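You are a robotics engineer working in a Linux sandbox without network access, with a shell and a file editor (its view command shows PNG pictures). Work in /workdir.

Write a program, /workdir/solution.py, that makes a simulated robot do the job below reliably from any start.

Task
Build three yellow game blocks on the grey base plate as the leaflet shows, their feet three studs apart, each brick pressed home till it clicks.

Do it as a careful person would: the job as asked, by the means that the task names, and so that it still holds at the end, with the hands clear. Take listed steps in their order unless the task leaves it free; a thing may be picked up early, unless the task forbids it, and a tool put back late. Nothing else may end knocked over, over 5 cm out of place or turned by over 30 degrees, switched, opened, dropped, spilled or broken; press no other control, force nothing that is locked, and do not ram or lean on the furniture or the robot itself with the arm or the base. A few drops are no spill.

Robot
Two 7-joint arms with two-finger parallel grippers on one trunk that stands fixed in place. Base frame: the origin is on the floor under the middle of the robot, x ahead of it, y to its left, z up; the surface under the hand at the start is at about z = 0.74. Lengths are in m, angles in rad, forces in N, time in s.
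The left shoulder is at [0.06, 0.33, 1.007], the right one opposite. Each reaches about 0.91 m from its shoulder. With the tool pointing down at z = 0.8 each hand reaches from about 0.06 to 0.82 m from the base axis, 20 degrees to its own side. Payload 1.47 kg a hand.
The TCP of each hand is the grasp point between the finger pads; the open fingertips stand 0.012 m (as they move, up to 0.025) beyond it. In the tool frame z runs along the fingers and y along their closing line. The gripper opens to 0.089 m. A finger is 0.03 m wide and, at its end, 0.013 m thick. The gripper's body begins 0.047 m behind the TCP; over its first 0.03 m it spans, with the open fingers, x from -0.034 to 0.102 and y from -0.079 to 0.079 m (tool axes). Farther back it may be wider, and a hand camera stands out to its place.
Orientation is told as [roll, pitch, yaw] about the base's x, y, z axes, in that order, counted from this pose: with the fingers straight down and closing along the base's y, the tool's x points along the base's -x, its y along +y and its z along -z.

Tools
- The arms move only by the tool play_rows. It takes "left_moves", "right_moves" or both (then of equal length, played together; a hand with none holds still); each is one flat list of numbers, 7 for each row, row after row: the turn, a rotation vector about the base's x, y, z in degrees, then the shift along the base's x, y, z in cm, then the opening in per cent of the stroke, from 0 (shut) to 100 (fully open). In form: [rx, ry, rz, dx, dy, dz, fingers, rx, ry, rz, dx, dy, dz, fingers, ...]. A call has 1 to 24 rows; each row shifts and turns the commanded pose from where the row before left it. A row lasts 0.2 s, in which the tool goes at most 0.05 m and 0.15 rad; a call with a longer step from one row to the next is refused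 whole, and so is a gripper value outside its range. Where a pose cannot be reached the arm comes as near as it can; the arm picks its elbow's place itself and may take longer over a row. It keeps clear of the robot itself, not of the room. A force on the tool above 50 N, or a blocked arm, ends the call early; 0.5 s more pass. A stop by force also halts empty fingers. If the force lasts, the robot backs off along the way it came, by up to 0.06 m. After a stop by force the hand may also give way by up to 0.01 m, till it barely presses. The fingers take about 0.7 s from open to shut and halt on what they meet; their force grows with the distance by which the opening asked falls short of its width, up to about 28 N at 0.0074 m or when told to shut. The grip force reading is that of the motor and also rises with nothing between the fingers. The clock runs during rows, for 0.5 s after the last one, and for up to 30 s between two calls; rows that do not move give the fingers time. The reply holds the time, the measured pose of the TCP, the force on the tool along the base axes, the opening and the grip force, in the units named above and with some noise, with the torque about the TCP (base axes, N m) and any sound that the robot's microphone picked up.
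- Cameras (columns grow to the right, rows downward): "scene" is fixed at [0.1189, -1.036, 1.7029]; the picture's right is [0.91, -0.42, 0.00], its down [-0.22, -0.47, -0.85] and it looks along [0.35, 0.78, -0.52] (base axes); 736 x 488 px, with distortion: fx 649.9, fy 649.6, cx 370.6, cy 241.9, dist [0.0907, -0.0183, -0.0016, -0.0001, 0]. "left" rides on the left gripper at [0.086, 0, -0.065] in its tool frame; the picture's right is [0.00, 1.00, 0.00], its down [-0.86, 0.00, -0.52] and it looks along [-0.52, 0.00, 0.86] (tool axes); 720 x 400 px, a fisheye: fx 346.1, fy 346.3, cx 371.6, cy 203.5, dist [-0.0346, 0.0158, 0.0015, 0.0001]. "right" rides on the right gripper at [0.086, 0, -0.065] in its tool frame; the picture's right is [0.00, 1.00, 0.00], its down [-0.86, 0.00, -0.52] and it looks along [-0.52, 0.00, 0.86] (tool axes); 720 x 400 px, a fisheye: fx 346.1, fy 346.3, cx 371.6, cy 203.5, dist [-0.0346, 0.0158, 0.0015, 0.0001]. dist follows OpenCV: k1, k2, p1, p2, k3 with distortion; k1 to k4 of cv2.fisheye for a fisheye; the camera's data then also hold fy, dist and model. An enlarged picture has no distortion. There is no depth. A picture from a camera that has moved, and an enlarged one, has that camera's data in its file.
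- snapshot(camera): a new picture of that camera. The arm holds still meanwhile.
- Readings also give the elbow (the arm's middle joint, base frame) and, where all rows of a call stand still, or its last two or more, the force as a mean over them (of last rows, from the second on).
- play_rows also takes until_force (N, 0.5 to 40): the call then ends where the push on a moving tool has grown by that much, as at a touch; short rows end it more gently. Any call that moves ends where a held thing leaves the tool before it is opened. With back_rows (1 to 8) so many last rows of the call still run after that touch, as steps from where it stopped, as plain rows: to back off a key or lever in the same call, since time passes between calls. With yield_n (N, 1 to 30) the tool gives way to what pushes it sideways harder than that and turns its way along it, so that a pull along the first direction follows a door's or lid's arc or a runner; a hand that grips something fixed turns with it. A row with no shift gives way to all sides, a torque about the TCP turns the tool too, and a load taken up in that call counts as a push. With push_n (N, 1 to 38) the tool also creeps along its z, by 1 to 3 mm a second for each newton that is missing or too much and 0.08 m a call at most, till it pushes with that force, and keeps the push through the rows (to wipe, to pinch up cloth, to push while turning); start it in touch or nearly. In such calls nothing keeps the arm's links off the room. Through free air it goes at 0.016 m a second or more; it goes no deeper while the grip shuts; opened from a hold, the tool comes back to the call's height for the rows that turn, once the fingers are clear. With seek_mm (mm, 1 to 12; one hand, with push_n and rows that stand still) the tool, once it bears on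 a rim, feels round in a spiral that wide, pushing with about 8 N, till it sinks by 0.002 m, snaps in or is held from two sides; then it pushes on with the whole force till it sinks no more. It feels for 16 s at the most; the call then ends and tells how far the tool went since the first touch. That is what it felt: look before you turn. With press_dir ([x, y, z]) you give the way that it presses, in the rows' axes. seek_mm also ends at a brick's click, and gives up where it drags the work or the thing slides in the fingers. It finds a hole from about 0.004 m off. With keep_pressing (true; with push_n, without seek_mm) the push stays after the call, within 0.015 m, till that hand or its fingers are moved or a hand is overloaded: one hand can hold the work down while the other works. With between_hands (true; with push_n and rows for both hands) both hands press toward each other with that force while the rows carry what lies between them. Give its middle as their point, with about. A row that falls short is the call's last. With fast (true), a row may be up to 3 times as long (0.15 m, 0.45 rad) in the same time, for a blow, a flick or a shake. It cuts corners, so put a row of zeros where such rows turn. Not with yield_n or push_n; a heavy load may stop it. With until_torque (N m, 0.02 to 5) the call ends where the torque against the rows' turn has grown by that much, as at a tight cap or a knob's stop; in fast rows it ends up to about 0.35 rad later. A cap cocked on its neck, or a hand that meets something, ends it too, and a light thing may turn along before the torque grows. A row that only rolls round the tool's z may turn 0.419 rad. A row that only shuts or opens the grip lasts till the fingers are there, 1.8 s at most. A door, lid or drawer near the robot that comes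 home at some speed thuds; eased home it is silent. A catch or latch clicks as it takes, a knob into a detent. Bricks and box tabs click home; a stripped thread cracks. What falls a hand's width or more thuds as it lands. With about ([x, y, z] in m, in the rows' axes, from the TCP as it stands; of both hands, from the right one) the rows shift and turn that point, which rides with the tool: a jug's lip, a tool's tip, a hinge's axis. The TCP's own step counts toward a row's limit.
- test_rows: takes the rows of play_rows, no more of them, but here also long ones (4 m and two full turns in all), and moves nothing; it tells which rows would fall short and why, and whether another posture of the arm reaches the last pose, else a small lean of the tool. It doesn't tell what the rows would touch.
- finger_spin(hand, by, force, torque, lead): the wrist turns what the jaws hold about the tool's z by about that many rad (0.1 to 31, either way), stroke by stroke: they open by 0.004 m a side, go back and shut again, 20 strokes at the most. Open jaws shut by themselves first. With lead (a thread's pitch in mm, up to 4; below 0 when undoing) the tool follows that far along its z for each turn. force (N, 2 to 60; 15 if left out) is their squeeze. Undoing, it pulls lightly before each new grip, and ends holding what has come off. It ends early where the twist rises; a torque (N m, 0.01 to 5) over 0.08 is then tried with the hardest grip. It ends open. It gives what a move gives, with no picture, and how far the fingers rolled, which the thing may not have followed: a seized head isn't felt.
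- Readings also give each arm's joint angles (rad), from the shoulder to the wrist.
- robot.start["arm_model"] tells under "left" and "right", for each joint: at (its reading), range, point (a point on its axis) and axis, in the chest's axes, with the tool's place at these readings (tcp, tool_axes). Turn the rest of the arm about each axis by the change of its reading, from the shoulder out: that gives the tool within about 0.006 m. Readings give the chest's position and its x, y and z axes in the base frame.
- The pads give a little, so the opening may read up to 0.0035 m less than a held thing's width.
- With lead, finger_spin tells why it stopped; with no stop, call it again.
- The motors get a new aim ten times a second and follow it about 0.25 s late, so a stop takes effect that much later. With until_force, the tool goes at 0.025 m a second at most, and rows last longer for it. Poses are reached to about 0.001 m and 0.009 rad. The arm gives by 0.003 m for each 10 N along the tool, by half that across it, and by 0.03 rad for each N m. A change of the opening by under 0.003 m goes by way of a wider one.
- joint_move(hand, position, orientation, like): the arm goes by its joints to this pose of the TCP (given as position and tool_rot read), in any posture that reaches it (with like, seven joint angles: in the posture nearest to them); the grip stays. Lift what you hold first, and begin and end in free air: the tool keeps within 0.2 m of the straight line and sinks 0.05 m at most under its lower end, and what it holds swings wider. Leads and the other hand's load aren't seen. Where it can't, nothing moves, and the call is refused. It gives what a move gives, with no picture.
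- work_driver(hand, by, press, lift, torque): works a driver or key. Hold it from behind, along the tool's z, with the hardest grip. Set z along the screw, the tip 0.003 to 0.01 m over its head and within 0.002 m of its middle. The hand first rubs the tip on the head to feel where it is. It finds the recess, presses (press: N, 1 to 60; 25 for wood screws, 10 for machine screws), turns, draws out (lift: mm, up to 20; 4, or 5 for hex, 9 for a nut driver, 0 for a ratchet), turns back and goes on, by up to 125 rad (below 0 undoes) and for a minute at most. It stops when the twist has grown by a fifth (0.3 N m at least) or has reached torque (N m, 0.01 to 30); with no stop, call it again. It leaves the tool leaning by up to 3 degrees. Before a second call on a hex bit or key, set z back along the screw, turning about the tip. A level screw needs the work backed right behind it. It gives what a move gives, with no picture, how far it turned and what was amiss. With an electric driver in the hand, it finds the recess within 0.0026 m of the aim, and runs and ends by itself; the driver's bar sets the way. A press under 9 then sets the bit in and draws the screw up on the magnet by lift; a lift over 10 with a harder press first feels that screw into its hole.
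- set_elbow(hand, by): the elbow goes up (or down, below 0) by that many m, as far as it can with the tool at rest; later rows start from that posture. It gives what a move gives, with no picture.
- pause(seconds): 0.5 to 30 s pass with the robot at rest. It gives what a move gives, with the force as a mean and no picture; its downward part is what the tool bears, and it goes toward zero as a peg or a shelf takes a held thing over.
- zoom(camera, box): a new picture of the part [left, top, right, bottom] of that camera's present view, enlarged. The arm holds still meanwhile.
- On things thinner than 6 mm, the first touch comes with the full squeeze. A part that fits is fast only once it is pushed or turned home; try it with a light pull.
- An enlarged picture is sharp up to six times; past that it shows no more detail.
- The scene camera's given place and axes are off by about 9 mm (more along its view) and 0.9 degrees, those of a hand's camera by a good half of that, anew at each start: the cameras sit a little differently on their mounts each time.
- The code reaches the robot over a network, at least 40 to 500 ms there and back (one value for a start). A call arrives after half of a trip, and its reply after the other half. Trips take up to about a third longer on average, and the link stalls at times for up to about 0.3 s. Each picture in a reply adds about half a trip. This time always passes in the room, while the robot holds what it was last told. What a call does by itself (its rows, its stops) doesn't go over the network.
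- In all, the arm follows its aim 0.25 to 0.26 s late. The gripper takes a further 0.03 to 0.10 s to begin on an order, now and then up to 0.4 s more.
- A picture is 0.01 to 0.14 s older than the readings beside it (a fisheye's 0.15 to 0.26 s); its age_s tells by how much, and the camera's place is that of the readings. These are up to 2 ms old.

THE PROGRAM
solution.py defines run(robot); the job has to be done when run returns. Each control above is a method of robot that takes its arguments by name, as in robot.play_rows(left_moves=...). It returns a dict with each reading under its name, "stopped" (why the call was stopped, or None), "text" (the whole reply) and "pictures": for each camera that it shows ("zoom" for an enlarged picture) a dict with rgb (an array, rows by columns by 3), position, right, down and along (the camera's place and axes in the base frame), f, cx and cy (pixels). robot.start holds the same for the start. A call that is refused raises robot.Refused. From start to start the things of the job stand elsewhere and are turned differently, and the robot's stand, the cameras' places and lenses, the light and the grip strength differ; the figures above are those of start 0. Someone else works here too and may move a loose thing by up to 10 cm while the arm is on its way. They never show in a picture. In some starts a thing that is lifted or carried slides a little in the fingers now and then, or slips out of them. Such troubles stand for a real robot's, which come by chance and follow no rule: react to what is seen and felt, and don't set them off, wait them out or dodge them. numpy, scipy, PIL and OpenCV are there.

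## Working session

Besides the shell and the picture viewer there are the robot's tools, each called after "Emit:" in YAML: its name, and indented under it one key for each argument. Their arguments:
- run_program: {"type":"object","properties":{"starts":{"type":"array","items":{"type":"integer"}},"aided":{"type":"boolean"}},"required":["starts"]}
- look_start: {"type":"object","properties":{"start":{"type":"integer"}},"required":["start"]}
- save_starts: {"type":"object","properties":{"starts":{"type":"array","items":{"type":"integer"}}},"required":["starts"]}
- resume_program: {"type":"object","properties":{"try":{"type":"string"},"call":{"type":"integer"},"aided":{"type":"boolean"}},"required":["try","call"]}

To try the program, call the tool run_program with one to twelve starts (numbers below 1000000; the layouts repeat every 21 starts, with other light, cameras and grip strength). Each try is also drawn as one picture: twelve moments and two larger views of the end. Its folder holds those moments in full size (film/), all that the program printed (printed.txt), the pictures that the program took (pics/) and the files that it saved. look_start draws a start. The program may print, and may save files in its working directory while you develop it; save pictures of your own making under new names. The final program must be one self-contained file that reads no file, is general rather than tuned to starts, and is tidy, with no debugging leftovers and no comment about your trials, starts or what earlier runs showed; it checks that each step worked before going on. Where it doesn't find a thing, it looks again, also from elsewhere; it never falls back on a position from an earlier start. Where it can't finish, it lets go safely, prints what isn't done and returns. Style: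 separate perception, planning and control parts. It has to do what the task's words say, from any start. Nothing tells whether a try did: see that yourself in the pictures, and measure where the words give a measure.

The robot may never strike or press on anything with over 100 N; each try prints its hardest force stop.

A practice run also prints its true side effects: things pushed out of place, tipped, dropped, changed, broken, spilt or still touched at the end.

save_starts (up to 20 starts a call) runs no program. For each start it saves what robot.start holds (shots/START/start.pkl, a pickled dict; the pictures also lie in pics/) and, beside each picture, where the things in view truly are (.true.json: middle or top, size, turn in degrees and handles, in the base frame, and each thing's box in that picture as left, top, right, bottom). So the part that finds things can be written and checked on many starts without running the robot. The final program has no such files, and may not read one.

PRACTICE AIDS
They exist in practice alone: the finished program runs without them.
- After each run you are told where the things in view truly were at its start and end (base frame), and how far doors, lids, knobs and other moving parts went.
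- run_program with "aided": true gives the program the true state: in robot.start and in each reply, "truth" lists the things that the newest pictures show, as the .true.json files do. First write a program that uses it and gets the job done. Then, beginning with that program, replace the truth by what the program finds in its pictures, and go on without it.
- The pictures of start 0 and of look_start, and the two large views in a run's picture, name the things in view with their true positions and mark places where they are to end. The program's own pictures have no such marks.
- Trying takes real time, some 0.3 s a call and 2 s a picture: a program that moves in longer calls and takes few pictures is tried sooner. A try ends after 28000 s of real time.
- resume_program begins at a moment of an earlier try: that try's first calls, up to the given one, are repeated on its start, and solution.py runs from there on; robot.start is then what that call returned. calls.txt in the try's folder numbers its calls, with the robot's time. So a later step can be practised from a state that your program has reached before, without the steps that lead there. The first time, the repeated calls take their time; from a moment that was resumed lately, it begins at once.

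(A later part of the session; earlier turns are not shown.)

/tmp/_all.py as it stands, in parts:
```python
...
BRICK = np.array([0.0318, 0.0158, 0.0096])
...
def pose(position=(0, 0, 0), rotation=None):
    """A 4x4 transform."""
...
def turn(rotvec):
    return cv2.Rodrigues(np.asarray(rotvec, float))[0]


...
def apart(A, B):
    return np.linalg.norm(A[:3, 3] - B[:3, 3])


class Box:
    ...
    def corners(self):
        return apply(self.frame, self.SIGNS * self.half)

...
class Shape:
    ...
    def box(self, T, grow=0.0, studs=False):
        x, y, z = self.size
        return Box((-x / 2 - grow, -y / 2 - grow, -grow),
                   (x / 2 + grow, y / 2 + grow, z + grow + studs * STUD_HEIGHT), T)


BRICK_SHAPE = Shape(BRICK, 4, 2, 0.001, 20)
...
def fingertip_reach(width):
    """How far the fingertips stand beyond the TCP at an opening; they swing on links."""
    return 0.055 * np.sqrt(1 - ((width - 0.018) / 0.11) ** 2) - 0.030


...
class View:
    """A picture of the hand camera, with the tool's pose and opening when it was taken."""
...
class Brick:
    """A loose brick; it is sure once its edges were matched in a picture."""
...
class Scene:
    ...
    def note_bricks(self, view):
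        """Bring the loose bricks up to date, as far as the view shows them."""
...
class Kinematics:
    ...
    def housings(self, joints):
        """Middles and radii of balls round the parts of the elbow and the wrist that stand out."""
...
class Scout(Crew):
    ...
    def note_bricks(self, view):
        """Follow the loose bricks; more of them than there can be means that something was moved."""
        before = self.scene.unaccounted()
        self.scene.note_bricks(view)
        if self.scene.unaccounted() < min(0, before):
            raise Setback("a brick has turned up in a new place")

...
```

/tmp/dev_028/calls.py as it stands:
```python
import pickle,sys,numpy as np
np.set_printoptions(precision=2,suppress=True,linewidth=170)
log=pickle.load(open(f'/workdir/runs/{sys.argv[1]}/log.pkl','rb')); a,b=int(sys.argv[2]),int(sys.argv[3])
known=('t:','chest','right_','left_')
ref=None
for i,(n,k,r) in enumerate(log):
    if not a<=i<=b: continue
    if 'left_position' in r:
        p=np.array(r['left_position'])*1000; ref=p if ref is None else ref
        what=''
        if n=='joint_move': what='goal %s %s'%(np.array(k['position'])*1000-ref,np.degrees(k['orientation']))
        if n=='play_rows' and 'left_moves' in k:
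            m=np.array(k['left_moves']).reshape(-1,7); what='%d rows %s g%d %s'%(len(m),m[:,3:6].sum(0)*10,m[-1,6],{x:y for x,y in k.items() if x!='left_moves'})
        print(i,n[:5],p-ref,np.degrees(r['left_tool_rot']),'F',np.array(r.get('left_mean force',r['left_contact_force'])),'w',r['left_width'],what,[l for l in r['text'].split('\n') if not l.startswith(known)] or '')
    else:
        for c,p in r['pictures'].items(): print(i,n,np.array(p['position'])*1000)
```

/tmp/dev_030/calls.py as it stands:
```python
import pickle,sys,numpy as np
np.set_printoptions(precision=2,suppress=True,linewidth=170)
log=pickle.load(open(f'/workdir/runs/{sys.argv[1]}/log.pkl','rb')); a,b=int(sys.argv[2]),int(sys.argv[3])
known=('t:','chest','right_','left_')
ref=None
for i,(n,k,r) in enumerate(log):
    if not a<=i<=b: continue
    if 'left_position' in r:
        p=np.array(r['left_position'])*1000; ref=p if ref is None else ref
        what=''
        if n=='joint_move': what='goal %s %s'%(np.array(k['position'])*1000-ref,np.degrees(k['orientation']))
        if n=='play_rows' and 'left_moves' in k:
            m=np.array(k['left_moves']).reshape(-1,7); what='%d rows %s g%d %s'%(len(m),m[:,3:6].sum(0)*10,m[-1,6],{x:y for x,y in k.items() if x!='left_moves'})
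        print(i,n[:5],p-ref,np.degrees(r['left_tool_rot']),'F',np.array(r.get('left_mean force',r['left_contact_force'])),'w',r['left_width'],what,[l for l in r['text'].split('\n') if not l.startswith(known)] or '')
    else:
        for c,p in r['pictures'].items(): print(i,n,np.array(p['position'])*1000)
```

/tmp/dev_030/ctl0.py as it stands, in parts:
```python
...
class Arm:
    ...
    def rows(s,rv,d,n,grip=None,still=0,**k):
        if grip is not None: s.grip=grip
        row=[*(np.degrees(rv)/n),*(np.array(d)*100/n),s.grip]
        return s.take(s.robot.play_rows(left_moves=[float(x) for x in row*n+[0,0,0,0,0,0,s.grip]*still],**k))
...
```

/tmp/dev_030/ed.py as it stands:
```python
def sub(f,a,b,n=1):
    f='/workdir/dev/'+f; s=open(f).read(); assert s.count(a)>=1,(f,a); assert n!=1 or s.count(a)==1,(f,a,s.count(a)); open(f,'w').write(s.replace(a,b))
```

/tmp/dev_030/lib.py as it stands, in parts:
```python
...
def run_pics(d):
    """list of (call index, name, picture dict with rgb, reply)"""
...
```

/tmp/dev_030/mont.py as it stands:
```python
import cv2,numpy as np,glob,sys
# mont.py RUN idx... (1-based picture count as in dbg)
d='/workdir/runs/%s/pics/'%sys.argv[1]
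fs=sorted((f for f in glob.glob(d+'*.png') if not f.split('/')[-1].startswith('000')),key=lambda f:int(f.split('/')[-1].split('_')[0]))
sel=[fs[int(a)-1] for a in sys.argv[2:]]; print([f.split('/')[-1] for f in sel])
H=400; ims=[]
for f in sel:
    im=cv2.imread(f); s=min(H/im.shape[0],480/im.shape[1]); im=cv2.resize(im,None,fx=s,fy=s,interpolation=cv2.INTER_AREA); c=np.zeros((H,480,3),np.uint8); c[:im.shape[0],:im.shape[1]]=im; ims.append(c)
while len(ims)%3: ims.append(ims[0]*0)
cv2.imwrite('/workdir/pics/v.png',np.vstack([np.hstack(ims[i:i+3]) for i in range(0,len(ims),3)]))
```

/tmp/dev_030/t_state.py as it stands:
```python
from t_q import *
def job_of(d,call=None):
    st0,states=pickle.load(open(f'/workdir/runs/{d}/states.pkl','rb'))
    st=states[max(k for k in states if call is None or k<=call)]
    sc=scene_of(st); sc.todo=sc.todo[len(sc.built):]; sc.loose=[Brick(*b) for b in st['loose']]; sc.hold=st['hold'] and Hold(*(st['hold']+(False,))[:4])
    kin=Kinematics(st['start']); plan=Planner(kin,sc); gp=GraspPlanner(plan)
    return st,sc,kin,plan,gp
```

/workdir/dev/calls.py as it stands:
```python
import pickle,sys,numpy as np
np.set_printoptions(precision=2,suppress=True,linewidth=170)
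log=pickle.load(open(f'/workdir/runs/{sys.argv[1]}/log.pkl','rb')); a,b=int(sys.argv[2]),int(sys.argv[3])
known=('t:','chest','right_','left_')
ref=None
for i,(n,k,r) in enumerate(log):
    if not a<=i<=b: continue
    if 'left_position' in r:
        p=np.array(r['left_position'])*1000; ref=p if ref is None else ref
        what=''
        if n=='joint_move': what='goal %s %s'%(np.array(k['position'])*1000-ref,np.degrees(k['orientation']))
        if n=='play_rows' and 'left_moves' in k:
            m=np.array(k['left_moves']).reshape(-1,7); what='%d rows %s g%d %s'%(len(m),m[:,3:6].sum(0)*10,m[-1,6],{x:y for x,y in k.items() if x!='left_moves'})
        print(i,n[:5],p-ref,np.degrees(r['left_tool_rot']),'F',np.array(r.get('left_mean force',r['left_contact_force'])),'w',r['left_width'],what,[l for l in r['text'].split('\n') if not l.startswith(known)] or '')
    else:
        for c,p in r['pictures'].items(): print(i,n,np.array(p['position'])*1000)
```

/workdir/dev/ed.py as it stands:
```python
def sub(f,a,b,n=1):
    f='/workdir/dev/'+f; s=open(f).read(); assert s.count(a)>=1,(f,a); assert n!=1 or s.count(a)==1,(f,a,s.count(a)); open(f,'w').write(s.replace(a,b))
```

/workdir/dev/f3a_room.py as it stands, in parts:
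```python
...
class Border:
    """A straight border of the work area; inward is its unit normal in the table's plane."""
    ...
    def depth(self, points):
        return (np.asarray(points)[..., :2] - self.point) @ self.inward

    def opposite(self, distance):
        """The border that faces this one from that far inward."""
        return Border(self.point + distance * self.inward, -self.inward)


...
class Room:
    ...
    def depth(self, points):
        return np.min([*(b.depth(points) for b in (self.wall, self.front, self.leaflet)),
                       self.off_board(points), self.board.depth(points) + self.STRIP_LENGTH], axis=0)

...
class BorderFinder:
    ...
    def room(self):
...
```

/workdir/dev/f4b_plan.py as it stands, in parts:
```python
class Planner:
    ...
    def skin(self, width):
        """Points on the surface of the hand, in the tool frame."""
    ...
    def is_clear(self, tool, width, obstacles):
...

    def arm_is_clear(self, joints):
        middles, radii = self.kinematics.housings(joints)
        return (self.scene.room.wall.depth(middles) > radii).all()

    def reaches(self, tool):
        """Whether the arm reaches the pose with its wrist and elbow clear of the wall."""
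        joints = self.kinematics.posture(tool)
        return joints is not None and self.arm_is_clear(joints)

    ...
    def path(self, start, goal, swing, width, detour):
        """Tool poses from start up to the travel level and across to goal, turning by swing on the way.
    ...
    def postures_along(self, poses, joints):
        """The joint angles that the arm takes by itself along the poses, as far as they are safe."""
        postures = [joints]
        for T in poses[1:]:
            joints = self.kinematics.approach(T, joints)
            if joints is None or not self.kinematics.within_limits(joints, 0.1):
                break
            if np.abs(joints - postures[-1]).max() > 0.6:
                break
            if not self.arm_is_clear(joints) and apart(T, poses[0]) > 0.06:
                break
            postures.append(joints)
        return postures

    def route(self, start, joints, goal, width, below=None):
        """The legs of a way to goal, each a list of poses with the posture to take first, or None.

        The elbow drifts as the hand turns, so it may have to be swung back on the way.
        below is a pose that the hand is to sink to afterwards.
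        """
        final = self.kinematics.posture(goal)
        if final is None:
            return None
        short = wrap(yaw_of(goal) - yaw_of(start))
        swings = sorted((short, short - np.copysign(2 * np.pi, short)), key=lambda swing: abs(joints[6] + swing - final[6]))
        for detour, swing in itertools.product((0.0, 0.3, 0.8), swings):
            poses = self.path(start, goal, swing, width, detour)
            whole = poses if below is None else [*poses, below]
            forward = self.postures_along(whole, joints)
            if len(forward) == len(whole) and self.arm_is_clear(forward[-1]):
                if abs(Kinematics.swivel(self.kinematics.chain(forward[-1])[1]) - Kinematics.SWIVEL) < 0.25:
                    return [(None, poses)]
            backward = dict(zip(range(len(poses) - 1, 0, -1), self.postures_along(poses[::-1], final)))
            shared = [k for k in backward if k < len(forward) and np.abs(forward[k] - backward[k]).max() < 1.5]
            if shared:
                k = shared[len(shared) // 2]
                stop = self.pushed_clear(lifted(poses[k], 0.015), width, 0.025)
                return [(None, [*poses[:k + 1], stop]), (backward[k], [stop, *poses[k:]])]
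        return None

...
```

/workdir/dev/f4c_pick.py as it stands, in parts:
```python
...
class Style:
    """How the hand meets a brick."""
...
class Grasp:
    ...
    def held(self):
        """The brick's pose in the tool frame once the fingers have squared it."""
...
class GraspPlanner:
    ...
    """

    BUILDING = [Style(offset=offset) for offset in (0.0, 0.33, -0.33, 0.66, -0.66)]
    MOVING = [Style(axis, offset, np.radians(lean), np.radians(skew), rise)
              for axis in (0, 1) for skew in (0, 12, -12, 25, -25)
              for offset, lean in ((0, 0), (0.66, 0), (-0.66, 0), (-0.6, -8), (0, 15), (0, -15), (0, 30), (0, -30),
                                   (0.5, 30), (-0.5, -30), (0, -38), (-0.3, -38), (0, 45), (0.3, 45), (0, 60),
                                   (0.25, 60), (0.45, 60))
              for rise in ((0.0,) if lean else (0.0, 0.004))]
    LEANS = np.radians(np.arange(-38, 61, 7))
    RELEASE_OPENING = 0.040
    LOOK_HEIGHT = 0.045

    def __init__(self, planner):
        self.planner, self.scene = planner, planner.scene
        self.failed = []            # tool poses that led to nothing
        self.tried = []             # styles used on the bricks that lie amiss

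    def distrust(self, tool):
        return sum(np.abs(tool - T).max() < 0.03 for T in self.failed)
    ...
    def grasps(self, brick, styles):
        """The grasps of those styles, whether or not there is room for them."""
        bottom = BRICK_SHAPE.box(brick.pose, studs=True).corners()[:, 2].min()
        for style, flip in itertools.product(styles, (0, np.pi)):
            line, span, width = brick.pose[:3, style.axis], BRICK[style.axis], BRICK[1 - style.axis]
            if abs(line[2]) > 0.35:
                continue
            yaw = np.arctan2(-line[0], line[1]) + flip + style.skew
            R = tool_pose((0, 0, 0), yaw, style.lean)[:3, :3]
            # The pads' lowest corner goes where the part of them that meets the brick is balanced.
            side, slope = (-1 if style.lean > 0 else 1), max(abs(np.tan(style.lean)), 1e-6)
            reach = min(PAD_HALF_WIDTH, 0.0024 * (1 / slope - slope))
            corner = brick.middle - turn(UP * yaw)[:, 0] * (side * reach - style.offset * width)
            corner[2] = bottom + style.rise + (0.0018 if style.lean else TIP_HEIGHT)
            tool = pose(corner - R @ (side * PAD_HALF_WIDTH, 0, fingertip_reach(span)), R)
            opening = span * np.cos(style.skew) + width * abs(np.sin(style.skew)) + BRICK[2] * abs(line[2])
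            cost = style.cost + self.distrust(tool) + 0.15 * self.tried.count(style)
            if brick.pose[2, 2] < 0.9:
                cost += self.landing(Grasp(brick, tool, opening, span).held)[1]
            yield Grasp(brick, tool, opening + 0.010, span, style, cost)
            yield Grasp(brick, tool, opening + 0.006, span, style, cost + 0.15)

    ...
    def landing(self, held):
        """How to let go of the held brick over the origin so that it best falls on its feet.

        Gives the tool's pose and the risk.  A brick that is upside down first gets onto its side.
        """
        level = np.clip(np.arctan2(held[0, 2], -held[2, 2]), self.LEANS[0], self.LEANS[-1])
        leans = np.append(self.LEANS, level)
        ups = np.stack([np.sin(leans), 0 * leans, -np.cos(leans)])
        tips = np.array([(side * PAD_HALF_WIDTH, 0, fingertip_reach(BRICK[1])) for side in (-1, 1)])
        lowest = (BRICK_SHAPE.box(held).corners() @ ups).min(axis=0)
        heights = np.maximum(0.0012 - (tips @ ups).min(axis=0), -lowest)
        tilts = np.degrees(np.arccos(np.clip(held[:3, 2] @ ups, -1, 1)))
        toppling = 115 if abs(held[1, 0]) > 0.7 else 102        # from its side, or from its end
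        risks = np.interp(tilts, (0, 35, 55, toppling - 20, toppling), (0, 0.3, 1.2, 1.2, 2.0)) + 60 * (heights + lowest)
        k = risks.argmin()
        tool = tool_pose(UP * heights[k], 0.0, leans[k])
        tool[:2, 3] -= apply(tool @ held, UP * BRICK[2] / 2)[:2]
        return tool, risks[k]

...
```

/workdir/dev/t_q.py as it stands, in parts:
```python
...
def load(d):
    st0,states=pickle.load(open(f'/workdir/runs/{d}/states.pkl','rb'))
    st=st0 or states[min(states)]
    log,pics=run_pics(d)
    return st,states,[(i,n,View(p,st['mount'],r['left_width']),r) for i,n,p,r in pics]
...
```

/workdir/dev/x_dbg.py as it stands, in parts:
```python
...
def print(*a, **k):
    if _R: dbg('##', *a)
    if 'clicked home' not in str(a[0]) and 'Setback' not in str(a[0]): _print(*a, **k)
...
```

```bash
cd /workdir; cat dev/f4a_kin.py; python3 dev/calls.py 032_start14 500 512 | cut -c1-150; python3 - <<'E'
import pickle,numpy as np
log=pickle.load(open('/workdir/runs/032_start14/log.pkl','rb'))
for i in range(500,513):
    r=log[i][2]
    if 'left_elbow' in r: print(i,r['left_position'],r['left_elbow'],r['left_joint angles'],log[i][1].get('like') and np.round(log[i][1]['like'],2))
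E
```

```text
# ============================================================================================
# Planning
# ============================================================================================

class Kinematics:
    """The left arm's chain of joints.  Its swivel is the elbow's angle from upright, away from the wall."""

    JOINT_STIFFNESS = np.array([1300, 1300, 870, 870, 870, 700, 700.0])         # N m / rad
    TOOL_GIVE = np.array([0.00015, 0.00015, 0.0003])                            # m / N
    LIMIT_MARGINS = np.array([[0.2, 0.2, 0.2, 0.65, 0.75, 1.9, 0.2],            # they keep elbow and wrist bent
                              [-0.2, -0.2, -0.2, -0.1, -0.75, -0.2, -0.2]]).T
    HOME = np.array([0.95, 0.8, -0.9, 1.9, 0.8, 0.9, 0.0])
    UNFOLDING = np.array([0.05, 0.05, 0.85, 1.9, 0.05, 1.2, 1.8])     # the elbow comes over the shoulder here
    SWIVEL = 0.6

    def __init__(self, start):
        model = start["arm_model"]["left"]
        chest = pose(start["chest position"], np.array(start["chest axes"]).T)
        self.rest, self.limits = np.array(model["at"]), np.array(model["range"]) + self.LIMIT_MARGINS
        self.points = apply(chest, model["point"])
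        self.axes = np.array(model["axis"]) @ chest[:3, :3].T
        self.axes /= np.linalg.norm(self.axes, axis=1, keepdims=True)
        self.tool = chest @ pose(model["tcp"], np.array(model["tool_axes"]).T)

    def chain(self, joints):
        """The tool's pose, and a point on each joint's axis and that axis."""
        T, points, axes = np.eye(4), [], []
        for point, axis, angle in zip(self.points, self.axes, joints - self.rest):
            points.append(T[:3, :3] @ point + T[:3, 3])
            axes.append(T[:3, :3] @ axis)
            R = turn(axis * angle)
            T = T @ pose(point - R @ point, R)
        return T @ self.tool, np.array(points), np.array(axes)

    @staticmethod
    def jacobian(points, axes, at):
        return np.vstack([np.cross(axes, at - points).T, axes.T])

    @staticmethod
    def swivel(points):
        shoulder, elbow, wrist = points[[1, 3, 5]]
        inward = unit(np.cross(wrist - shoulder, UP))
        upward = unit(np.cross(inward, wrist - shoulder))
        return np.arctan2((elbow - shoulder) @ inward, (elbow - shoulder) @ upward)

    def approach(self, goal, joints, swivel=None):
        """The joint angles at goal, or None.  Without a swivel they change as little as they can."""
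        joints = np.array(joints, float)
        for _ in range(12):
            tool, points, axes = self.chain(joints)
            error, J = step_between(tool, goal), self.jacobian(points, axes, tool[:3, 3])
            if swivel is not None:
                line = unit(points[5] - points[1])
                sweep = np.cross(line, points[3] - points[1])
                error = np.append(error, wrap(swivel - self.swivel(points)) * (sweep @ sweep))
                J = np.vstack([J, sweep @ self.jacobian(points, axes, points[3])[:3] * (np.arange(7) < 3)])
            if np.abs(error).max() < 0.0005:
                return joints
            step = J.T @ np.linalg.solve(J @ J.T + 1e-5 * np.eye(len(J)), error)
            joints += step * min(1, 0.5 / np.abs(step).max())
        return None

    def posture(self, goal, swivel=SWIVEL):
        """The joint angles at goal with that swivel, or None if they come near their limits."""
        seed = self.HOME.copy()
        seed[6] += wrap(yaw_of(goal) - yaw_of(self.chain(seed)[0]))
        joints = self.approach(goal, seed, swivel)
        if joints is None:
            return None
        joints[6] = wrap(joints[6])
        return joints if self.within_limits(joints) else None

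    def within_limits(self, joints, slack=0.0):
        return ((joints > self.limits[:, 0] - slack) & (joints < self.limits[:, 1] + slack)).all()

    def housings(self, joints):
        """Middles and radii of balls round the parts of the elbow and the wrist that stand out."""
        _, points, axes = self.chain(joints)
        elbow, wrist, flange = points[[3, 5, 6]]
        forearm = wrist + axes[4] * ((elbow - wrist) @ axes[4])
        return (np.array([elbow + 0.09 * axes[3], forearm + 0.085 * axes[3], wrist + 0.06 * axes[5],
                          wrist + 0.055 * axes[5] + 0.08 * axes[4], flange + 0.11 * axes[6]]),
                np.array([0.065, 0.06, 0.055, 0.045, 0.05]))

    def give(self, joints, contact):
        """How far the tool is shifted and turned (six values) by each newton that pushes up at contact."""
        tool, points, axes = self.chain(joints)
        torques = self.jacobian(points, axes, contact)[2]
        give = self.jacobian(points, axes, tool[:3, 3]) @ (torques / self.JOINT_STIFFNESS)
        give[:3] += tool[:3, :3] @ (self.TOOL_GIVE * tool[2, :3])
        return give
500 pause [0. 0. 0.] [   0.    -37.99 -172.52] F [-0.01 -0.29  0.16] w 0.0157  ['stops so far: 1, the hardest at 50 N']
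501 play_ [-4.8 -6.7 45.9] [   0.29   -3.21 -156.42] F [-0.06  0.04  0.2 ] w 0.0157 9 rows [-4.22 -6.96 46.13] g0 {} ["left joints allow a turn about 
502 joint [-4.5 -6.9 45.7] [  -0.11   -2.98 -156.42] F [0.6 0.1 0.3] w 0.0157 goal [-4.22 -6.96 46.13] [   0.     -2.99 -156.45] ['stops so far: 1, th
503 play_ [-4.8 -6.7 33.7] [   0.     -1.78 -155.9 ] F [ 0.5  0.8 -0.9] w 0.0157 12 rows [ -7.59 -12.53 -14.67] g0 {} ["left joints allow a turn about
504 play_ [-4.8 -6.7 33.9] [   0.     -1.72 -155.9 ] F [0.07 0.21 0.14] w 0.0157 1 rows [0. 0. 0.] g0 {} ["left joints allow a turn about the tool's z
505 pause [-4.8 -6.7 33.9] [   0.     -1.72 -155.9 ] F [ 0.    0.13 -0.07] w 0.0157  ['stops so far: 2, the hardest at 50 N']
506 play_ [13.  -4.8 61.3] [  -0.17    0.29 -149.03] F [ 0.08 -0.41  0.47] w 0.0157 5 rows [18.21  1.8  28.16] g0 {} ["left joints allow a turn about 
507 joint [13.1 -4.7 62.4] [   0.29    0.63 -148.97] F [-0.9  0.4  1.1] w 0.0157 goal [13.41 -4.9  62.06] [   0.      0.57 -148.96] ['stops so far: 2,
508 play_ [57.1 -2.  81.7] [  -0.17    6.99 -133.61] F [ 0.3  0.  -0.4] w 0.0157 12 rows [154.81  15.29  96.85] g0 {} ["left joints allow a turn about
509 play_ [57.4 -2.  81.9] [  -0.23    7.22 -133.38] F [-0.18  0.03  0.1 ] w 0.0157 1 rows [0. 0. 0.] g0 {} ["left joints allow a turn about the tool'
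510 pause [57.5 -2.  81.9] [  -0.23    7.22 -133.38] F [0.17 0.13 0.09] w 0.0157  ['the left forearm leant on something, up to 17 N', 'hardest press o
511 play_ [ 76.4   1.2 117.1] [   0.     10.2  -121.81] F [-0.1   0.04  0.21] w 0.0157 5 rows [19.29  3.38 36.  ] g0 {} ["left joints allow a turn abo
512 play_ [ 76.3   1.3 117. ] [   0.     10.2  -121.81] F [-0.24 -0.08  0.  ] w 0.0157 1 rows [0. 0. 0.] g0 {} ["left joints allow a turn about the to
500 [0.4507, 0.3342, 0.7708] [0.2674, 0.2071, 1.181] [0.719, 0.827, -0.899, 1.84, 0.557, 1.517, -0.347] None
501 [0.4459, 0.3275, 0.8167] [0.1234, 0.2276, 1.2785] [1.497, 0.358, -1.489, 2.464, 0.56, 0.782, -0.012] None
502 [0.4462, 0.3273, 0.8165] [0.1174, 0.3425, 1.2984] [2.173, -0.04, -2.176, 2.494, -0.021, 0.675, 0.426] [ 2.39 -0.09 -2.4   2.5  -0.07  0.63  0.46]
503 [0.4459, 0.3275, 0.8045] [0.1255, 0.349, 1.2998] [2.171, -0.073, -2.176, 2.522, -0.086, 0.609, 0.483] None
504 [0.4459, 0.3275, 0.8047] [0.1255, 0.349, 1.2998] [2.171, -0.073, -2.176, 2.52, -0.086, 0.609, 0.483] None
505 [0.4459, 0.3275, 0.8047] [0.1255, 0.349, 1.2998] [2.171, -0.073, -2.176, 2.52, -0.086, 0.609, 0.483] None
506 [0.4637, 0.3294, 0.8321] [0.1139, 0.3328, 1.2993] [2.157, -0.01, -2.155, 2.468, -0.023, 0.665, 0.562] None
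507 [0.4638, 0.3295, 0.8332] [0.1103, 0.3303, 1.3011] [2.154, 0.002, -2.152, 2.475, 0.0, 0.656, 0.543] [ 1.09  0.09 -1.08  2.48  0.13  0.62  0.45]
508 [0.5078, 0.3322, 0.8525] [0.1284, 0.352, 1.2969] [2.199, -0.096, -2.173, 2.358, -0.279, 0.668, 1.045] None
509 [0.5081, 0.3322, 0.8527] [0.1284, 0.352, 1.2969] [2.199, -0.094, -2.173, 2.36, -0.281, 0.667, 1.051] None
510 [0.5082, 0.3322, 0.8527] [0.1284, 0.352, 1.2969] [2.199, -0.094, -2.173, 2.358, -0.281, 0.667, 1.051] None
511 [0.5271, 0.3354, 0.8879] [0.1243, 0.3445, 1.2969] [2.213, -0.07, -2.162, 2.262, -0.307, 0.777, 1.276] None
512 [0.527, 0.3355, 0.8878] [0.1243, 0.3445, 1.2969] [2.213, -0.07, -2.162, 2.262, -0.307, 0.777, 1.276] None
```

```bash
cd /workdir; python3 - <<'E'
import sys; sys.path.insert(0,'dev')
from ed import sub
sub('f4b_plan.py','''    def arm_is_clear(self, joints):
        middles, radii = self.kinematics.housings(joints)
        return (self.scene.room.wall.depth(middles) > radii).all()
''','''    def arm_gap(self, joints):
        """How far the elbow and the wrist stay from the wall."""
        middles, radii = self.kinematics.housings(joints)
        return (self.scene.room.wall.depth(middles) - radii).min()
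''')
sub('f4b_plan.py','joints is not None and self.arm_is_clear(joints)','joints is not None and self.arm_gap(joints) > 0')
sub('f4b_plan.py','''        postures = [joints]
''','''        postures, least_gap = [joints], min(0.0, self.arm_gap(joints) - 0.003)
''')
sub('f4b_plan.py','''            if np.abs(joints - postures[-1]).max() > 0.6:
                break
            if not self.arm_is_clear(joints) and apart(T, poses[0]) > 0.06:
                break
''','''            if np.abs(joints - postures[-1]).max() > 0.6 or self.arm_gap(joints) < least_gap:
                break
''')
sub('f4b_plan.py','self.arm_is_clear(forward[-1]):','self.arm_gap(forward[-1]) > 0:')
E
cat dev/t_route.py; cat > dev/t_tmp.py <<'E'
from t_state import *
for d in sorted(glob.glob('/workdir/runs/0[23]*')):
    d=d.split('/')[-1]
    try: st,sc,kin,plan,gp=job_of(d)
    except Exception: continue
    log=pickle.load(open(f'/workdir/runs/{d}/log.pkl','rb'))
    g=[(plan.arm_gap(np.array(r['left_joint angles'])),i,'leant' in r['text'] or 'blocked' in r['text']) for i,(n,k,r) in enumerate(log) if 'left_joint angles' in r and i>3]
    if g: g=np.array(g); print(d,len(g),'min',np.sort(g[:,0])[:4]*1000,'below0',(g[:,0]<0).sum(),'below10',(g[:,0]<0.01).sum(),'touch',g[g[:,2]>0][:3,0]*1000)
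E
cd dev; python3 t_tmp.py
```

```text
from t_plan import *
rng=np.random.default_rng(0); bad=0; n=0; t0=time.time()
for s in map(int,sys.argv[1:]):
    kin,scene,plan,gp=setup(s)
    gs=[g for b in scene.loose for g in gp.grasps(b,gp.MOVING[:14]+gp.MOVING[70:84])]
    T0=plan.survey_poses()[0]; q=kin.posture(T0); k=0
    for i in rng.permutation(len(gs)):
        g=gs[i]
        if not gp.is_possible(g): continue
        T=gp.look_pose(g); legs=plan.route(T0,q,T,g.opening,g.tool); n+=1; k+=1
        if legs is None:
            bad+=1; hub=plan.survey_poses()[1]
            print(s,'from',T0[:3,3],np.degrees([yaw_of(T0),np.arcsin(T0[2,0])]).round(),q.round(1),'to',T[:3,3],np.degrees([yaw_of(T),np.arcsin(T[2,0])]).round(),kin.posture(T).round(1),'out',plan.route(T0,q,hub,g.opening) is not None,'in',plan.route(hub,kin.posture(hub),T,g.opening,g.tool) is not None)
            q=kin.posture(g.tool)
        else:
            for posture,poses in legs:
                if posture is not None: q=posture
                for P in poses: q=kin.approach(P,q)
            q=kin.approach(g.tool,q)
        T0=g.tool
        if k>=60: break
print(bad,n,time.time()-t0)
025_start7 60 min [87.101 87.217 88.924 98.478] below0 0 below10 0 touch []
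026_start3 334 min [44.841 47.552 47.61  47.61 ] below0 0 below10 0 touch []
028_start21 528 min [31.876 32.849 32.999 32.999] below0 0 below10 0 touch []
028_start22 605 min [16.671 17.821 17.894 17.894] below0 0 below10 0 touch []
028_start25 654 min [24.488 24.755 29.255 29.888] below0 0 below10 0 touch []
028_start27 641 min [11.2   11.2   11.2   11.565] below0 0 below10 0 touch []
028_start28 667 min [19.06  19.138 19.683 20.175] below0 0 below10 0 touch []
028_start33 721 min [16.176 25.048 26.154 26.154] below0 0 below10 0 touch []
029_start3 510 min [43.333 43.333 43.626 44.644] below0 0 below10 0 touch []
029_start7 125 min [-1.187 -0.315 -0.315  5.051] below0 3 below10 5 touch []
030_start1 840 min [24.733 24.864 24.864 26.292] below0 0 below10 0 touch []
030_start14 1797 min [-23.951 -23.229  12.593  18.638] below0 2 below10 2 touch []
030_start5 996 min [24.797 25.442 28.336 28.673] below0 0 below10 0 touch []
030_start9 989 min [11.071 33.043 33.409 33.591] below0 0 below10 0 touch []
031_start14 38 min [34.585 61.933 81.617 86.694] below0 0 below10 0 touch []
031_start2 55 min [76.274 77.295 97.4   98.342] below0 0 below10 0 touch []
032_start14 577 min [-35.964 -35.508 -35.508 -32.692] below0 13 below10 13 touch [-32.692 -17.356 -35.964]
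032_start2 777 min [ 2.957 13.48  13.48  17.098] below0 0 below10 1 touch []
```

```bash
cd /workdir; python3 - <<'E'
import sys; sys.path.insert(0,'dev')
from ed import sub
sub('f4b_plan.py','self.arm_gap(joints) - 0.003)','self.arm_gap(joints) - 0.006)')
sub('f4c_pick.py','''        toppling = 115 if abs(held[1, 0]) > 0.7 else 102        # from its side, or from its end
        risks = np.interp(tilts, (0, 35, 55, toppling - 20, toppling), (0, 0.3, 1.2, 1.2, 2.0)) + 60 * (heights + lowest)
''','''        by_tilt = self.RISK_OVER_SIDE if abs(held[1, 0]) > 0.7 else self.RISK_OVER_END
        risks = np.interp(tilts, list(by_tilt), list(by_tilt.values())) + 60 * (heights + lowest)
''')
sub('f4c_pick.py','''    RELEASE_OPENING = 0.040
''','''    RISK_OVER_SIDE = {0: 0, 35: 0.3, 55: 1.2, 100: 1.2, 120: 2.5}       # by the tilt at which a brick is let go
    RISK_OVER_END = {0: 0, 35: 0.3, 55: 1.2, 80: 2.3, 90: 1.5, 100: 2.5}
    RELEASE_OPENING = 0.040
''')
sub('f4c_pick.py','''            line, span, width = brick.pose[:3, style.axis], BRICK[style.axis], BRICK[1 - style.axis]
''','''            line, span = brick.pose[:3, style.axis], BRICK[style.axis]
            width = max(BRICK[1], BRICK[1 - style.axis] * np.hypot(*brick.pose[:2, 1 - style.axis]))
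''')
sub('f4c_pick.py','''A brick that is upside down first gets onto its side.''','''A brick that is upside down first gets onto its side or end.''')
E
cat > dev/t_tmp.py <<'E'
from t_state import *
st,sc,kin,plan,gp=job_of('030_start14',80)
sc.loose=[]
def lying(R,p=(0.6,0.12)):
    T=pose((0,0,0),R); T[:2,3]=p; T[2,3]=sc.table_z-BRICK_SHAPE.box(T,studs=R[2,2]<-0.5).corners()[:,2].min(); return T
extra=[Style(a,o,np.radians(l)) for a in (0,1) for o in (-0.9,-0.75,-0.6,-0.45,-0.3,0,0.3,0.45,0.6,0.75) for l in (0,-8,-15,-22,-30,-38,45,52,60)]
for name,R in (('upside down',turn([np.pi,0,0])),('side',turn([np.pi/2,0,0])),('end',turn([0,np.pi/2,0]))):
    b=Brick(lying(R)); sc.loose=[b]; rows=[]
    for s in [s for s in gp.MOVING if s.skew==0]+extra:
        for g in list(gp.grasps(b,[s]))[::2]:
            if not plan.is_clear(g.tool,g.span,[]): continue
            tool,risk=gp.landing(g.held); T=tool@g.held
            h=g.held; ax=s.axis; face=BRICK_SHAPE.box(h).skin(0.001); face=face[face[:,1]>face[:,1].max()-0.0003]
            cov=(np.abs(face[:,0])<0.015)&(face[:,2]<fingertip_reach(g.span))
            if cov.mean()>0.17 or s in gp.MOVING: rows.append((g.cost,s.axis,s.offset,np.degrees(s.lean),s.rise*1000,np.degrees(np.arcsin(tool[2,0])),np.degrees(np.arccos(T[2,2])),1000*BRICK_SHAPE.box(T).corners()[:,2].min(),cov.mean(),s in gp.MOVING))
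    print(name,'cost axis off lean rise | release tilt drop cover old'); print(np.unique(np.array(rows).round(2),axis=0)[:16 if name[0]=='u' else 8])
E
cd dev; python3 t_tmp.py; python3 t_route.py 3 14 | cut -c1-220 | tail -8
```

```text
upside down cost axis off lean rise | release tilt drop cover old
[[  1.6    0.    -0.9  -22.     0.    60.    98.     2.28   0.22   0.  ]
 [  1.61   0.     0.6   60.     0.   -24.    96.     0.06   0.24   0.  ]
 [  1.69   0.     0.6   52.     0.   -31.    97.     1.97   0.22   0.  ]
 [  1.71   0.    -0.75 -22.     0.    60.    98.     4.63   0.3    0.  ]
 [  1.73   0.     0.45  60.     0.   -24.    96.     2.42   0.34   1.  ]
 [  1.73   1.    -0.45 -30.     0.    60.    90.     0.     0.23   0.  ]
 [  1.74   1.    -0.5  -30.     0.    60.    90.     0.     0.19   1.  ]
 [  1.75   0.    -0.9  -15.     0.    60.   105.     0.     0.36   0.  ]
 [  1.75   1.    -0.3  -30.     0.    60.    90.     0.7    0.3    0.  ]
 [  1.76   0.    -0.75 -30.     0.    53.    97.     4.65   0.2    0.  ]
 [  1.77   0.     0.6   45.     0.   -38.    97.     3.97   0.24   0.  ]
 [  1.8    0.     0.45  52.     0.   -31.    97.     4.32   0.32   0.  ]
 [  1.82   1.     0.3   52.     0.   -38.    90.     0.     0.25   0.  ]
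 [  1.83   0.    -0.6  -22.     0.    60.    98.     6.98   0.39   0.  ]
 [  1.83   1.    -0.3  -38.     0.    53.    89.    -0.     0.26   1.  ]
 [  1.84   0.    -0.75 -15.     0.    60.   105.     1.99   0.43   0.  ]]
side cost axis off lean rise | release tilt drop cover old
[[ 0.35  0.   -0.75 -8.    0.   60.   22.    0.    0.44  0.  ]
 [ 0.35  0.   -0.6  -8.    0.   60.   22.    0.38  0.61  1.  ]
 [ 0.37  0.   -0.9  -8.    0.   60.   22.   -0.    0.31  0.  ]
 [ 0.38  0.   -0.75  0.    0.   60.   30.    0.    0.67  0.  ]
 [ 0.4   0.   -0.9   0.    0.   60.   30.   -0.    0.45  0.  ]
 [ 0.41  0.   -0.66  0.    0.   60.   30.    0.83  0.75  1.  ]
 [ 0.45  0.   -0.6   0.    0.   60.   30.    1.65  0.82  0.  ]
 [ 0.46  0.   -0.45 -8.    0.   60.   22.    2.57  0.67  0.  ]]
end cost axis off lean rise | release tilt drop cover old
[[ 0.34  1.   -0.6  -8.    0.   60.   22.    0.16  0.68  1.  ]
 [ 0.35  1.   -0.75 -8.    0.   60.   22.    0.    0.48  0.  ]
 [ 0.37  1.   -0.9  -8.    0.   60.   22.    0.    0.31  0.  ]
 [ 0.38  1.   -0.75  0.    0.   60.   30.    0.    0.74  0.  ]
 [ 0.4   1.   -0.9   0.    0.   60.   30.    0.    0.5   0.  ]
 [ 0.4   1.   -0.66  0.    0.   60.   30.    0.62  0.83  1.  ]
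 [ 0.44  1.   -0.6   0.    0.   60.   30.    1.44  0.91  0.  ]
 [ 0.44  1.   -0.45 -8.    0.   60.   22.    2.36  0.82  0.  ]]Traceback (most recent call last):
  File "/workdir/dev/t_route.py", line 4, in <module>
    kin,scene,plan,gp=setup(s)
                      ~~~~~^^^
  File "/workdir/dev/t_plan.py", line 7, in setup
    scene.room=Room(wall,front,Border(front.point+(0.43,0),np.array([-1.,0])),Border(wall.point-(0,0.46),np.array([0,1.])))
               ~~~~^^^^^^^^^^^^^^^^^^^^^^^^^^^^^^^^^^^^^^^^^^^^^^^^^^^^^^^^^^^^^^^^^^^^^^^^^^^^^^^^^^^^^^^^^^^^^^^^^^^^^^^^
TypeError: Room.__init__() missing 1 required positional argument: 'board_end'
```

```bash
cd /workdir; python3 - <<'E'
import sys; sys.path.insert(0,'dev')
from ed import sub
sub('f4c_pick.py','''              for rise in ((0.0,) if lean else (0.0, 0.004))]
''','''              for rise in ((0.0,) if lean else (0.0, 0.004))]
    MOVING += [Style(0, -0.9, np.radians(-22)), Style(0, 0.6, np.radians(60))]      # for rolling a brick over
''')
sub('t_plan.py','Border(wall.point-(0,0.46),np.array([0,1.])))','Border(wall.point-(0,0.46),np.array([0,1.])),front.opposite(0))')
E
cat > dev/t_tmp.py <<'E'
from t_state import *
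for d,call in (('032_start2',776),('032_start2',795),('032_start2',166),('032_start14',569)):
    st,sc,kin,plan,gp=job_of(d,call-1)
    log,pics=run_pics(d)
    i,n,p,r=[x for x in pics if x[0]<=call][-1]
    v=View(p,st['mount'],r['left_width']); before=list(sc.loose)
    print(d,i,'hold',sc.hold is not None and (v.tool@sc.hold.pose)[:3,3],len(before))
    sc.note_bricks(v)
    for b in sc.loose:
        if b not in before: print('  new',b.sure,b.middle*1000,'nearest old %.0f'%(1000*min(np.linalg.norm(b.middle-o.middle) for o in before)))
    print('  gone',[(o.middle*1000).round() for o in before if o not in sc.loose])
E
cd dev; python3 t_tmp.py; python3 mont.py 032_start2 144 149 35; python3 t_route.py 3 14 | cut -c1-220 | tail -8
```

```text
032_start2 776 hold [0.513 0.129 0.79 ] 12
  new False [501.074 143.234 744.403] nearest old 55
  new False [523.313 104.972 744.403] nearest old 79
  new False [503.088 -51.673 744.403] nearest old 221
  gone [array([788., 127., 744.]), array([586., 153., 744.]), array([654., 122., 744.])]
032_start2 795 hold [0.512 0.13  0.791] 12
  new False [481.351 -26.9   744.403] nearest old 209
  new False [503.229 144.561 744.403] nearest old 57
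  new False [520.482 111.089 744.403] nearest old 78
  new False [499.854 -68.974 744.403] nearest old 239
  gone [array([586., 154., 744.]), array([652., 122., 744.])]
032_start2 166 hold False 13
  new True [624.548 452.176 744.403] nearest old 30
  new False [653.887 454.397 744.403] nearest old 22
  new False [726.215 459.786 744.403] nearest old 51
  new False [727.742 315.837 744.403] nearest old 72
  new False [763.145 462.631 744.403] nearest old 18
  new False [697.376 465.543 744.403] nearest old 23
  new False [503.288 373.636 744.403] nearest old 66
  new False [695.824 397.326 744.403] nearest old 38
  new False [768.755 388.963 744.403] nearest old 36
  new False [651.192 400.508 744.403] nearest old 30
  new False [810.995 487.    744.403] nearest old 51
  new False [844.994 493.    744.403] nearest old 81
  new False [806.995 385.001 744.403] nearest old 72
  new False [841.995 381.001 744.403] nearest old 95
  new False [762.996 302.001 744.403] nearest old 90
  new False [798.995 290.001 744.403] nearest old 118
  new False [834.995 279.001 744.403] nearest old 149
  gone [array([631., 423., 744.]), array([674., 462., 744.]), array([776., 450., 744.]), array([582., 390., 744.]), array([485., 437., 744.]), array([542., 277., 744.]), array([712., 105., 744.])]
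032_start14 569 hold [0.513 0.07  0.791] 12
  new True [760.617  71.738 744.29 ] nearest old 26
  gone []
['840_zoom.png', '859_zoom.png', '198_zoom.png']
3 from [0.68  0.347 0.77 ] [172.  45.] [ 0.6  0.7 -0.6  2.   2.3  0.4 -2. ] to [0.736 0.334 0.812] [-71.   0.] [ 0.4  1.  -0.7  1.1  0.6  1.2  1.6] out False in True
1 120 21.614468574523926
```

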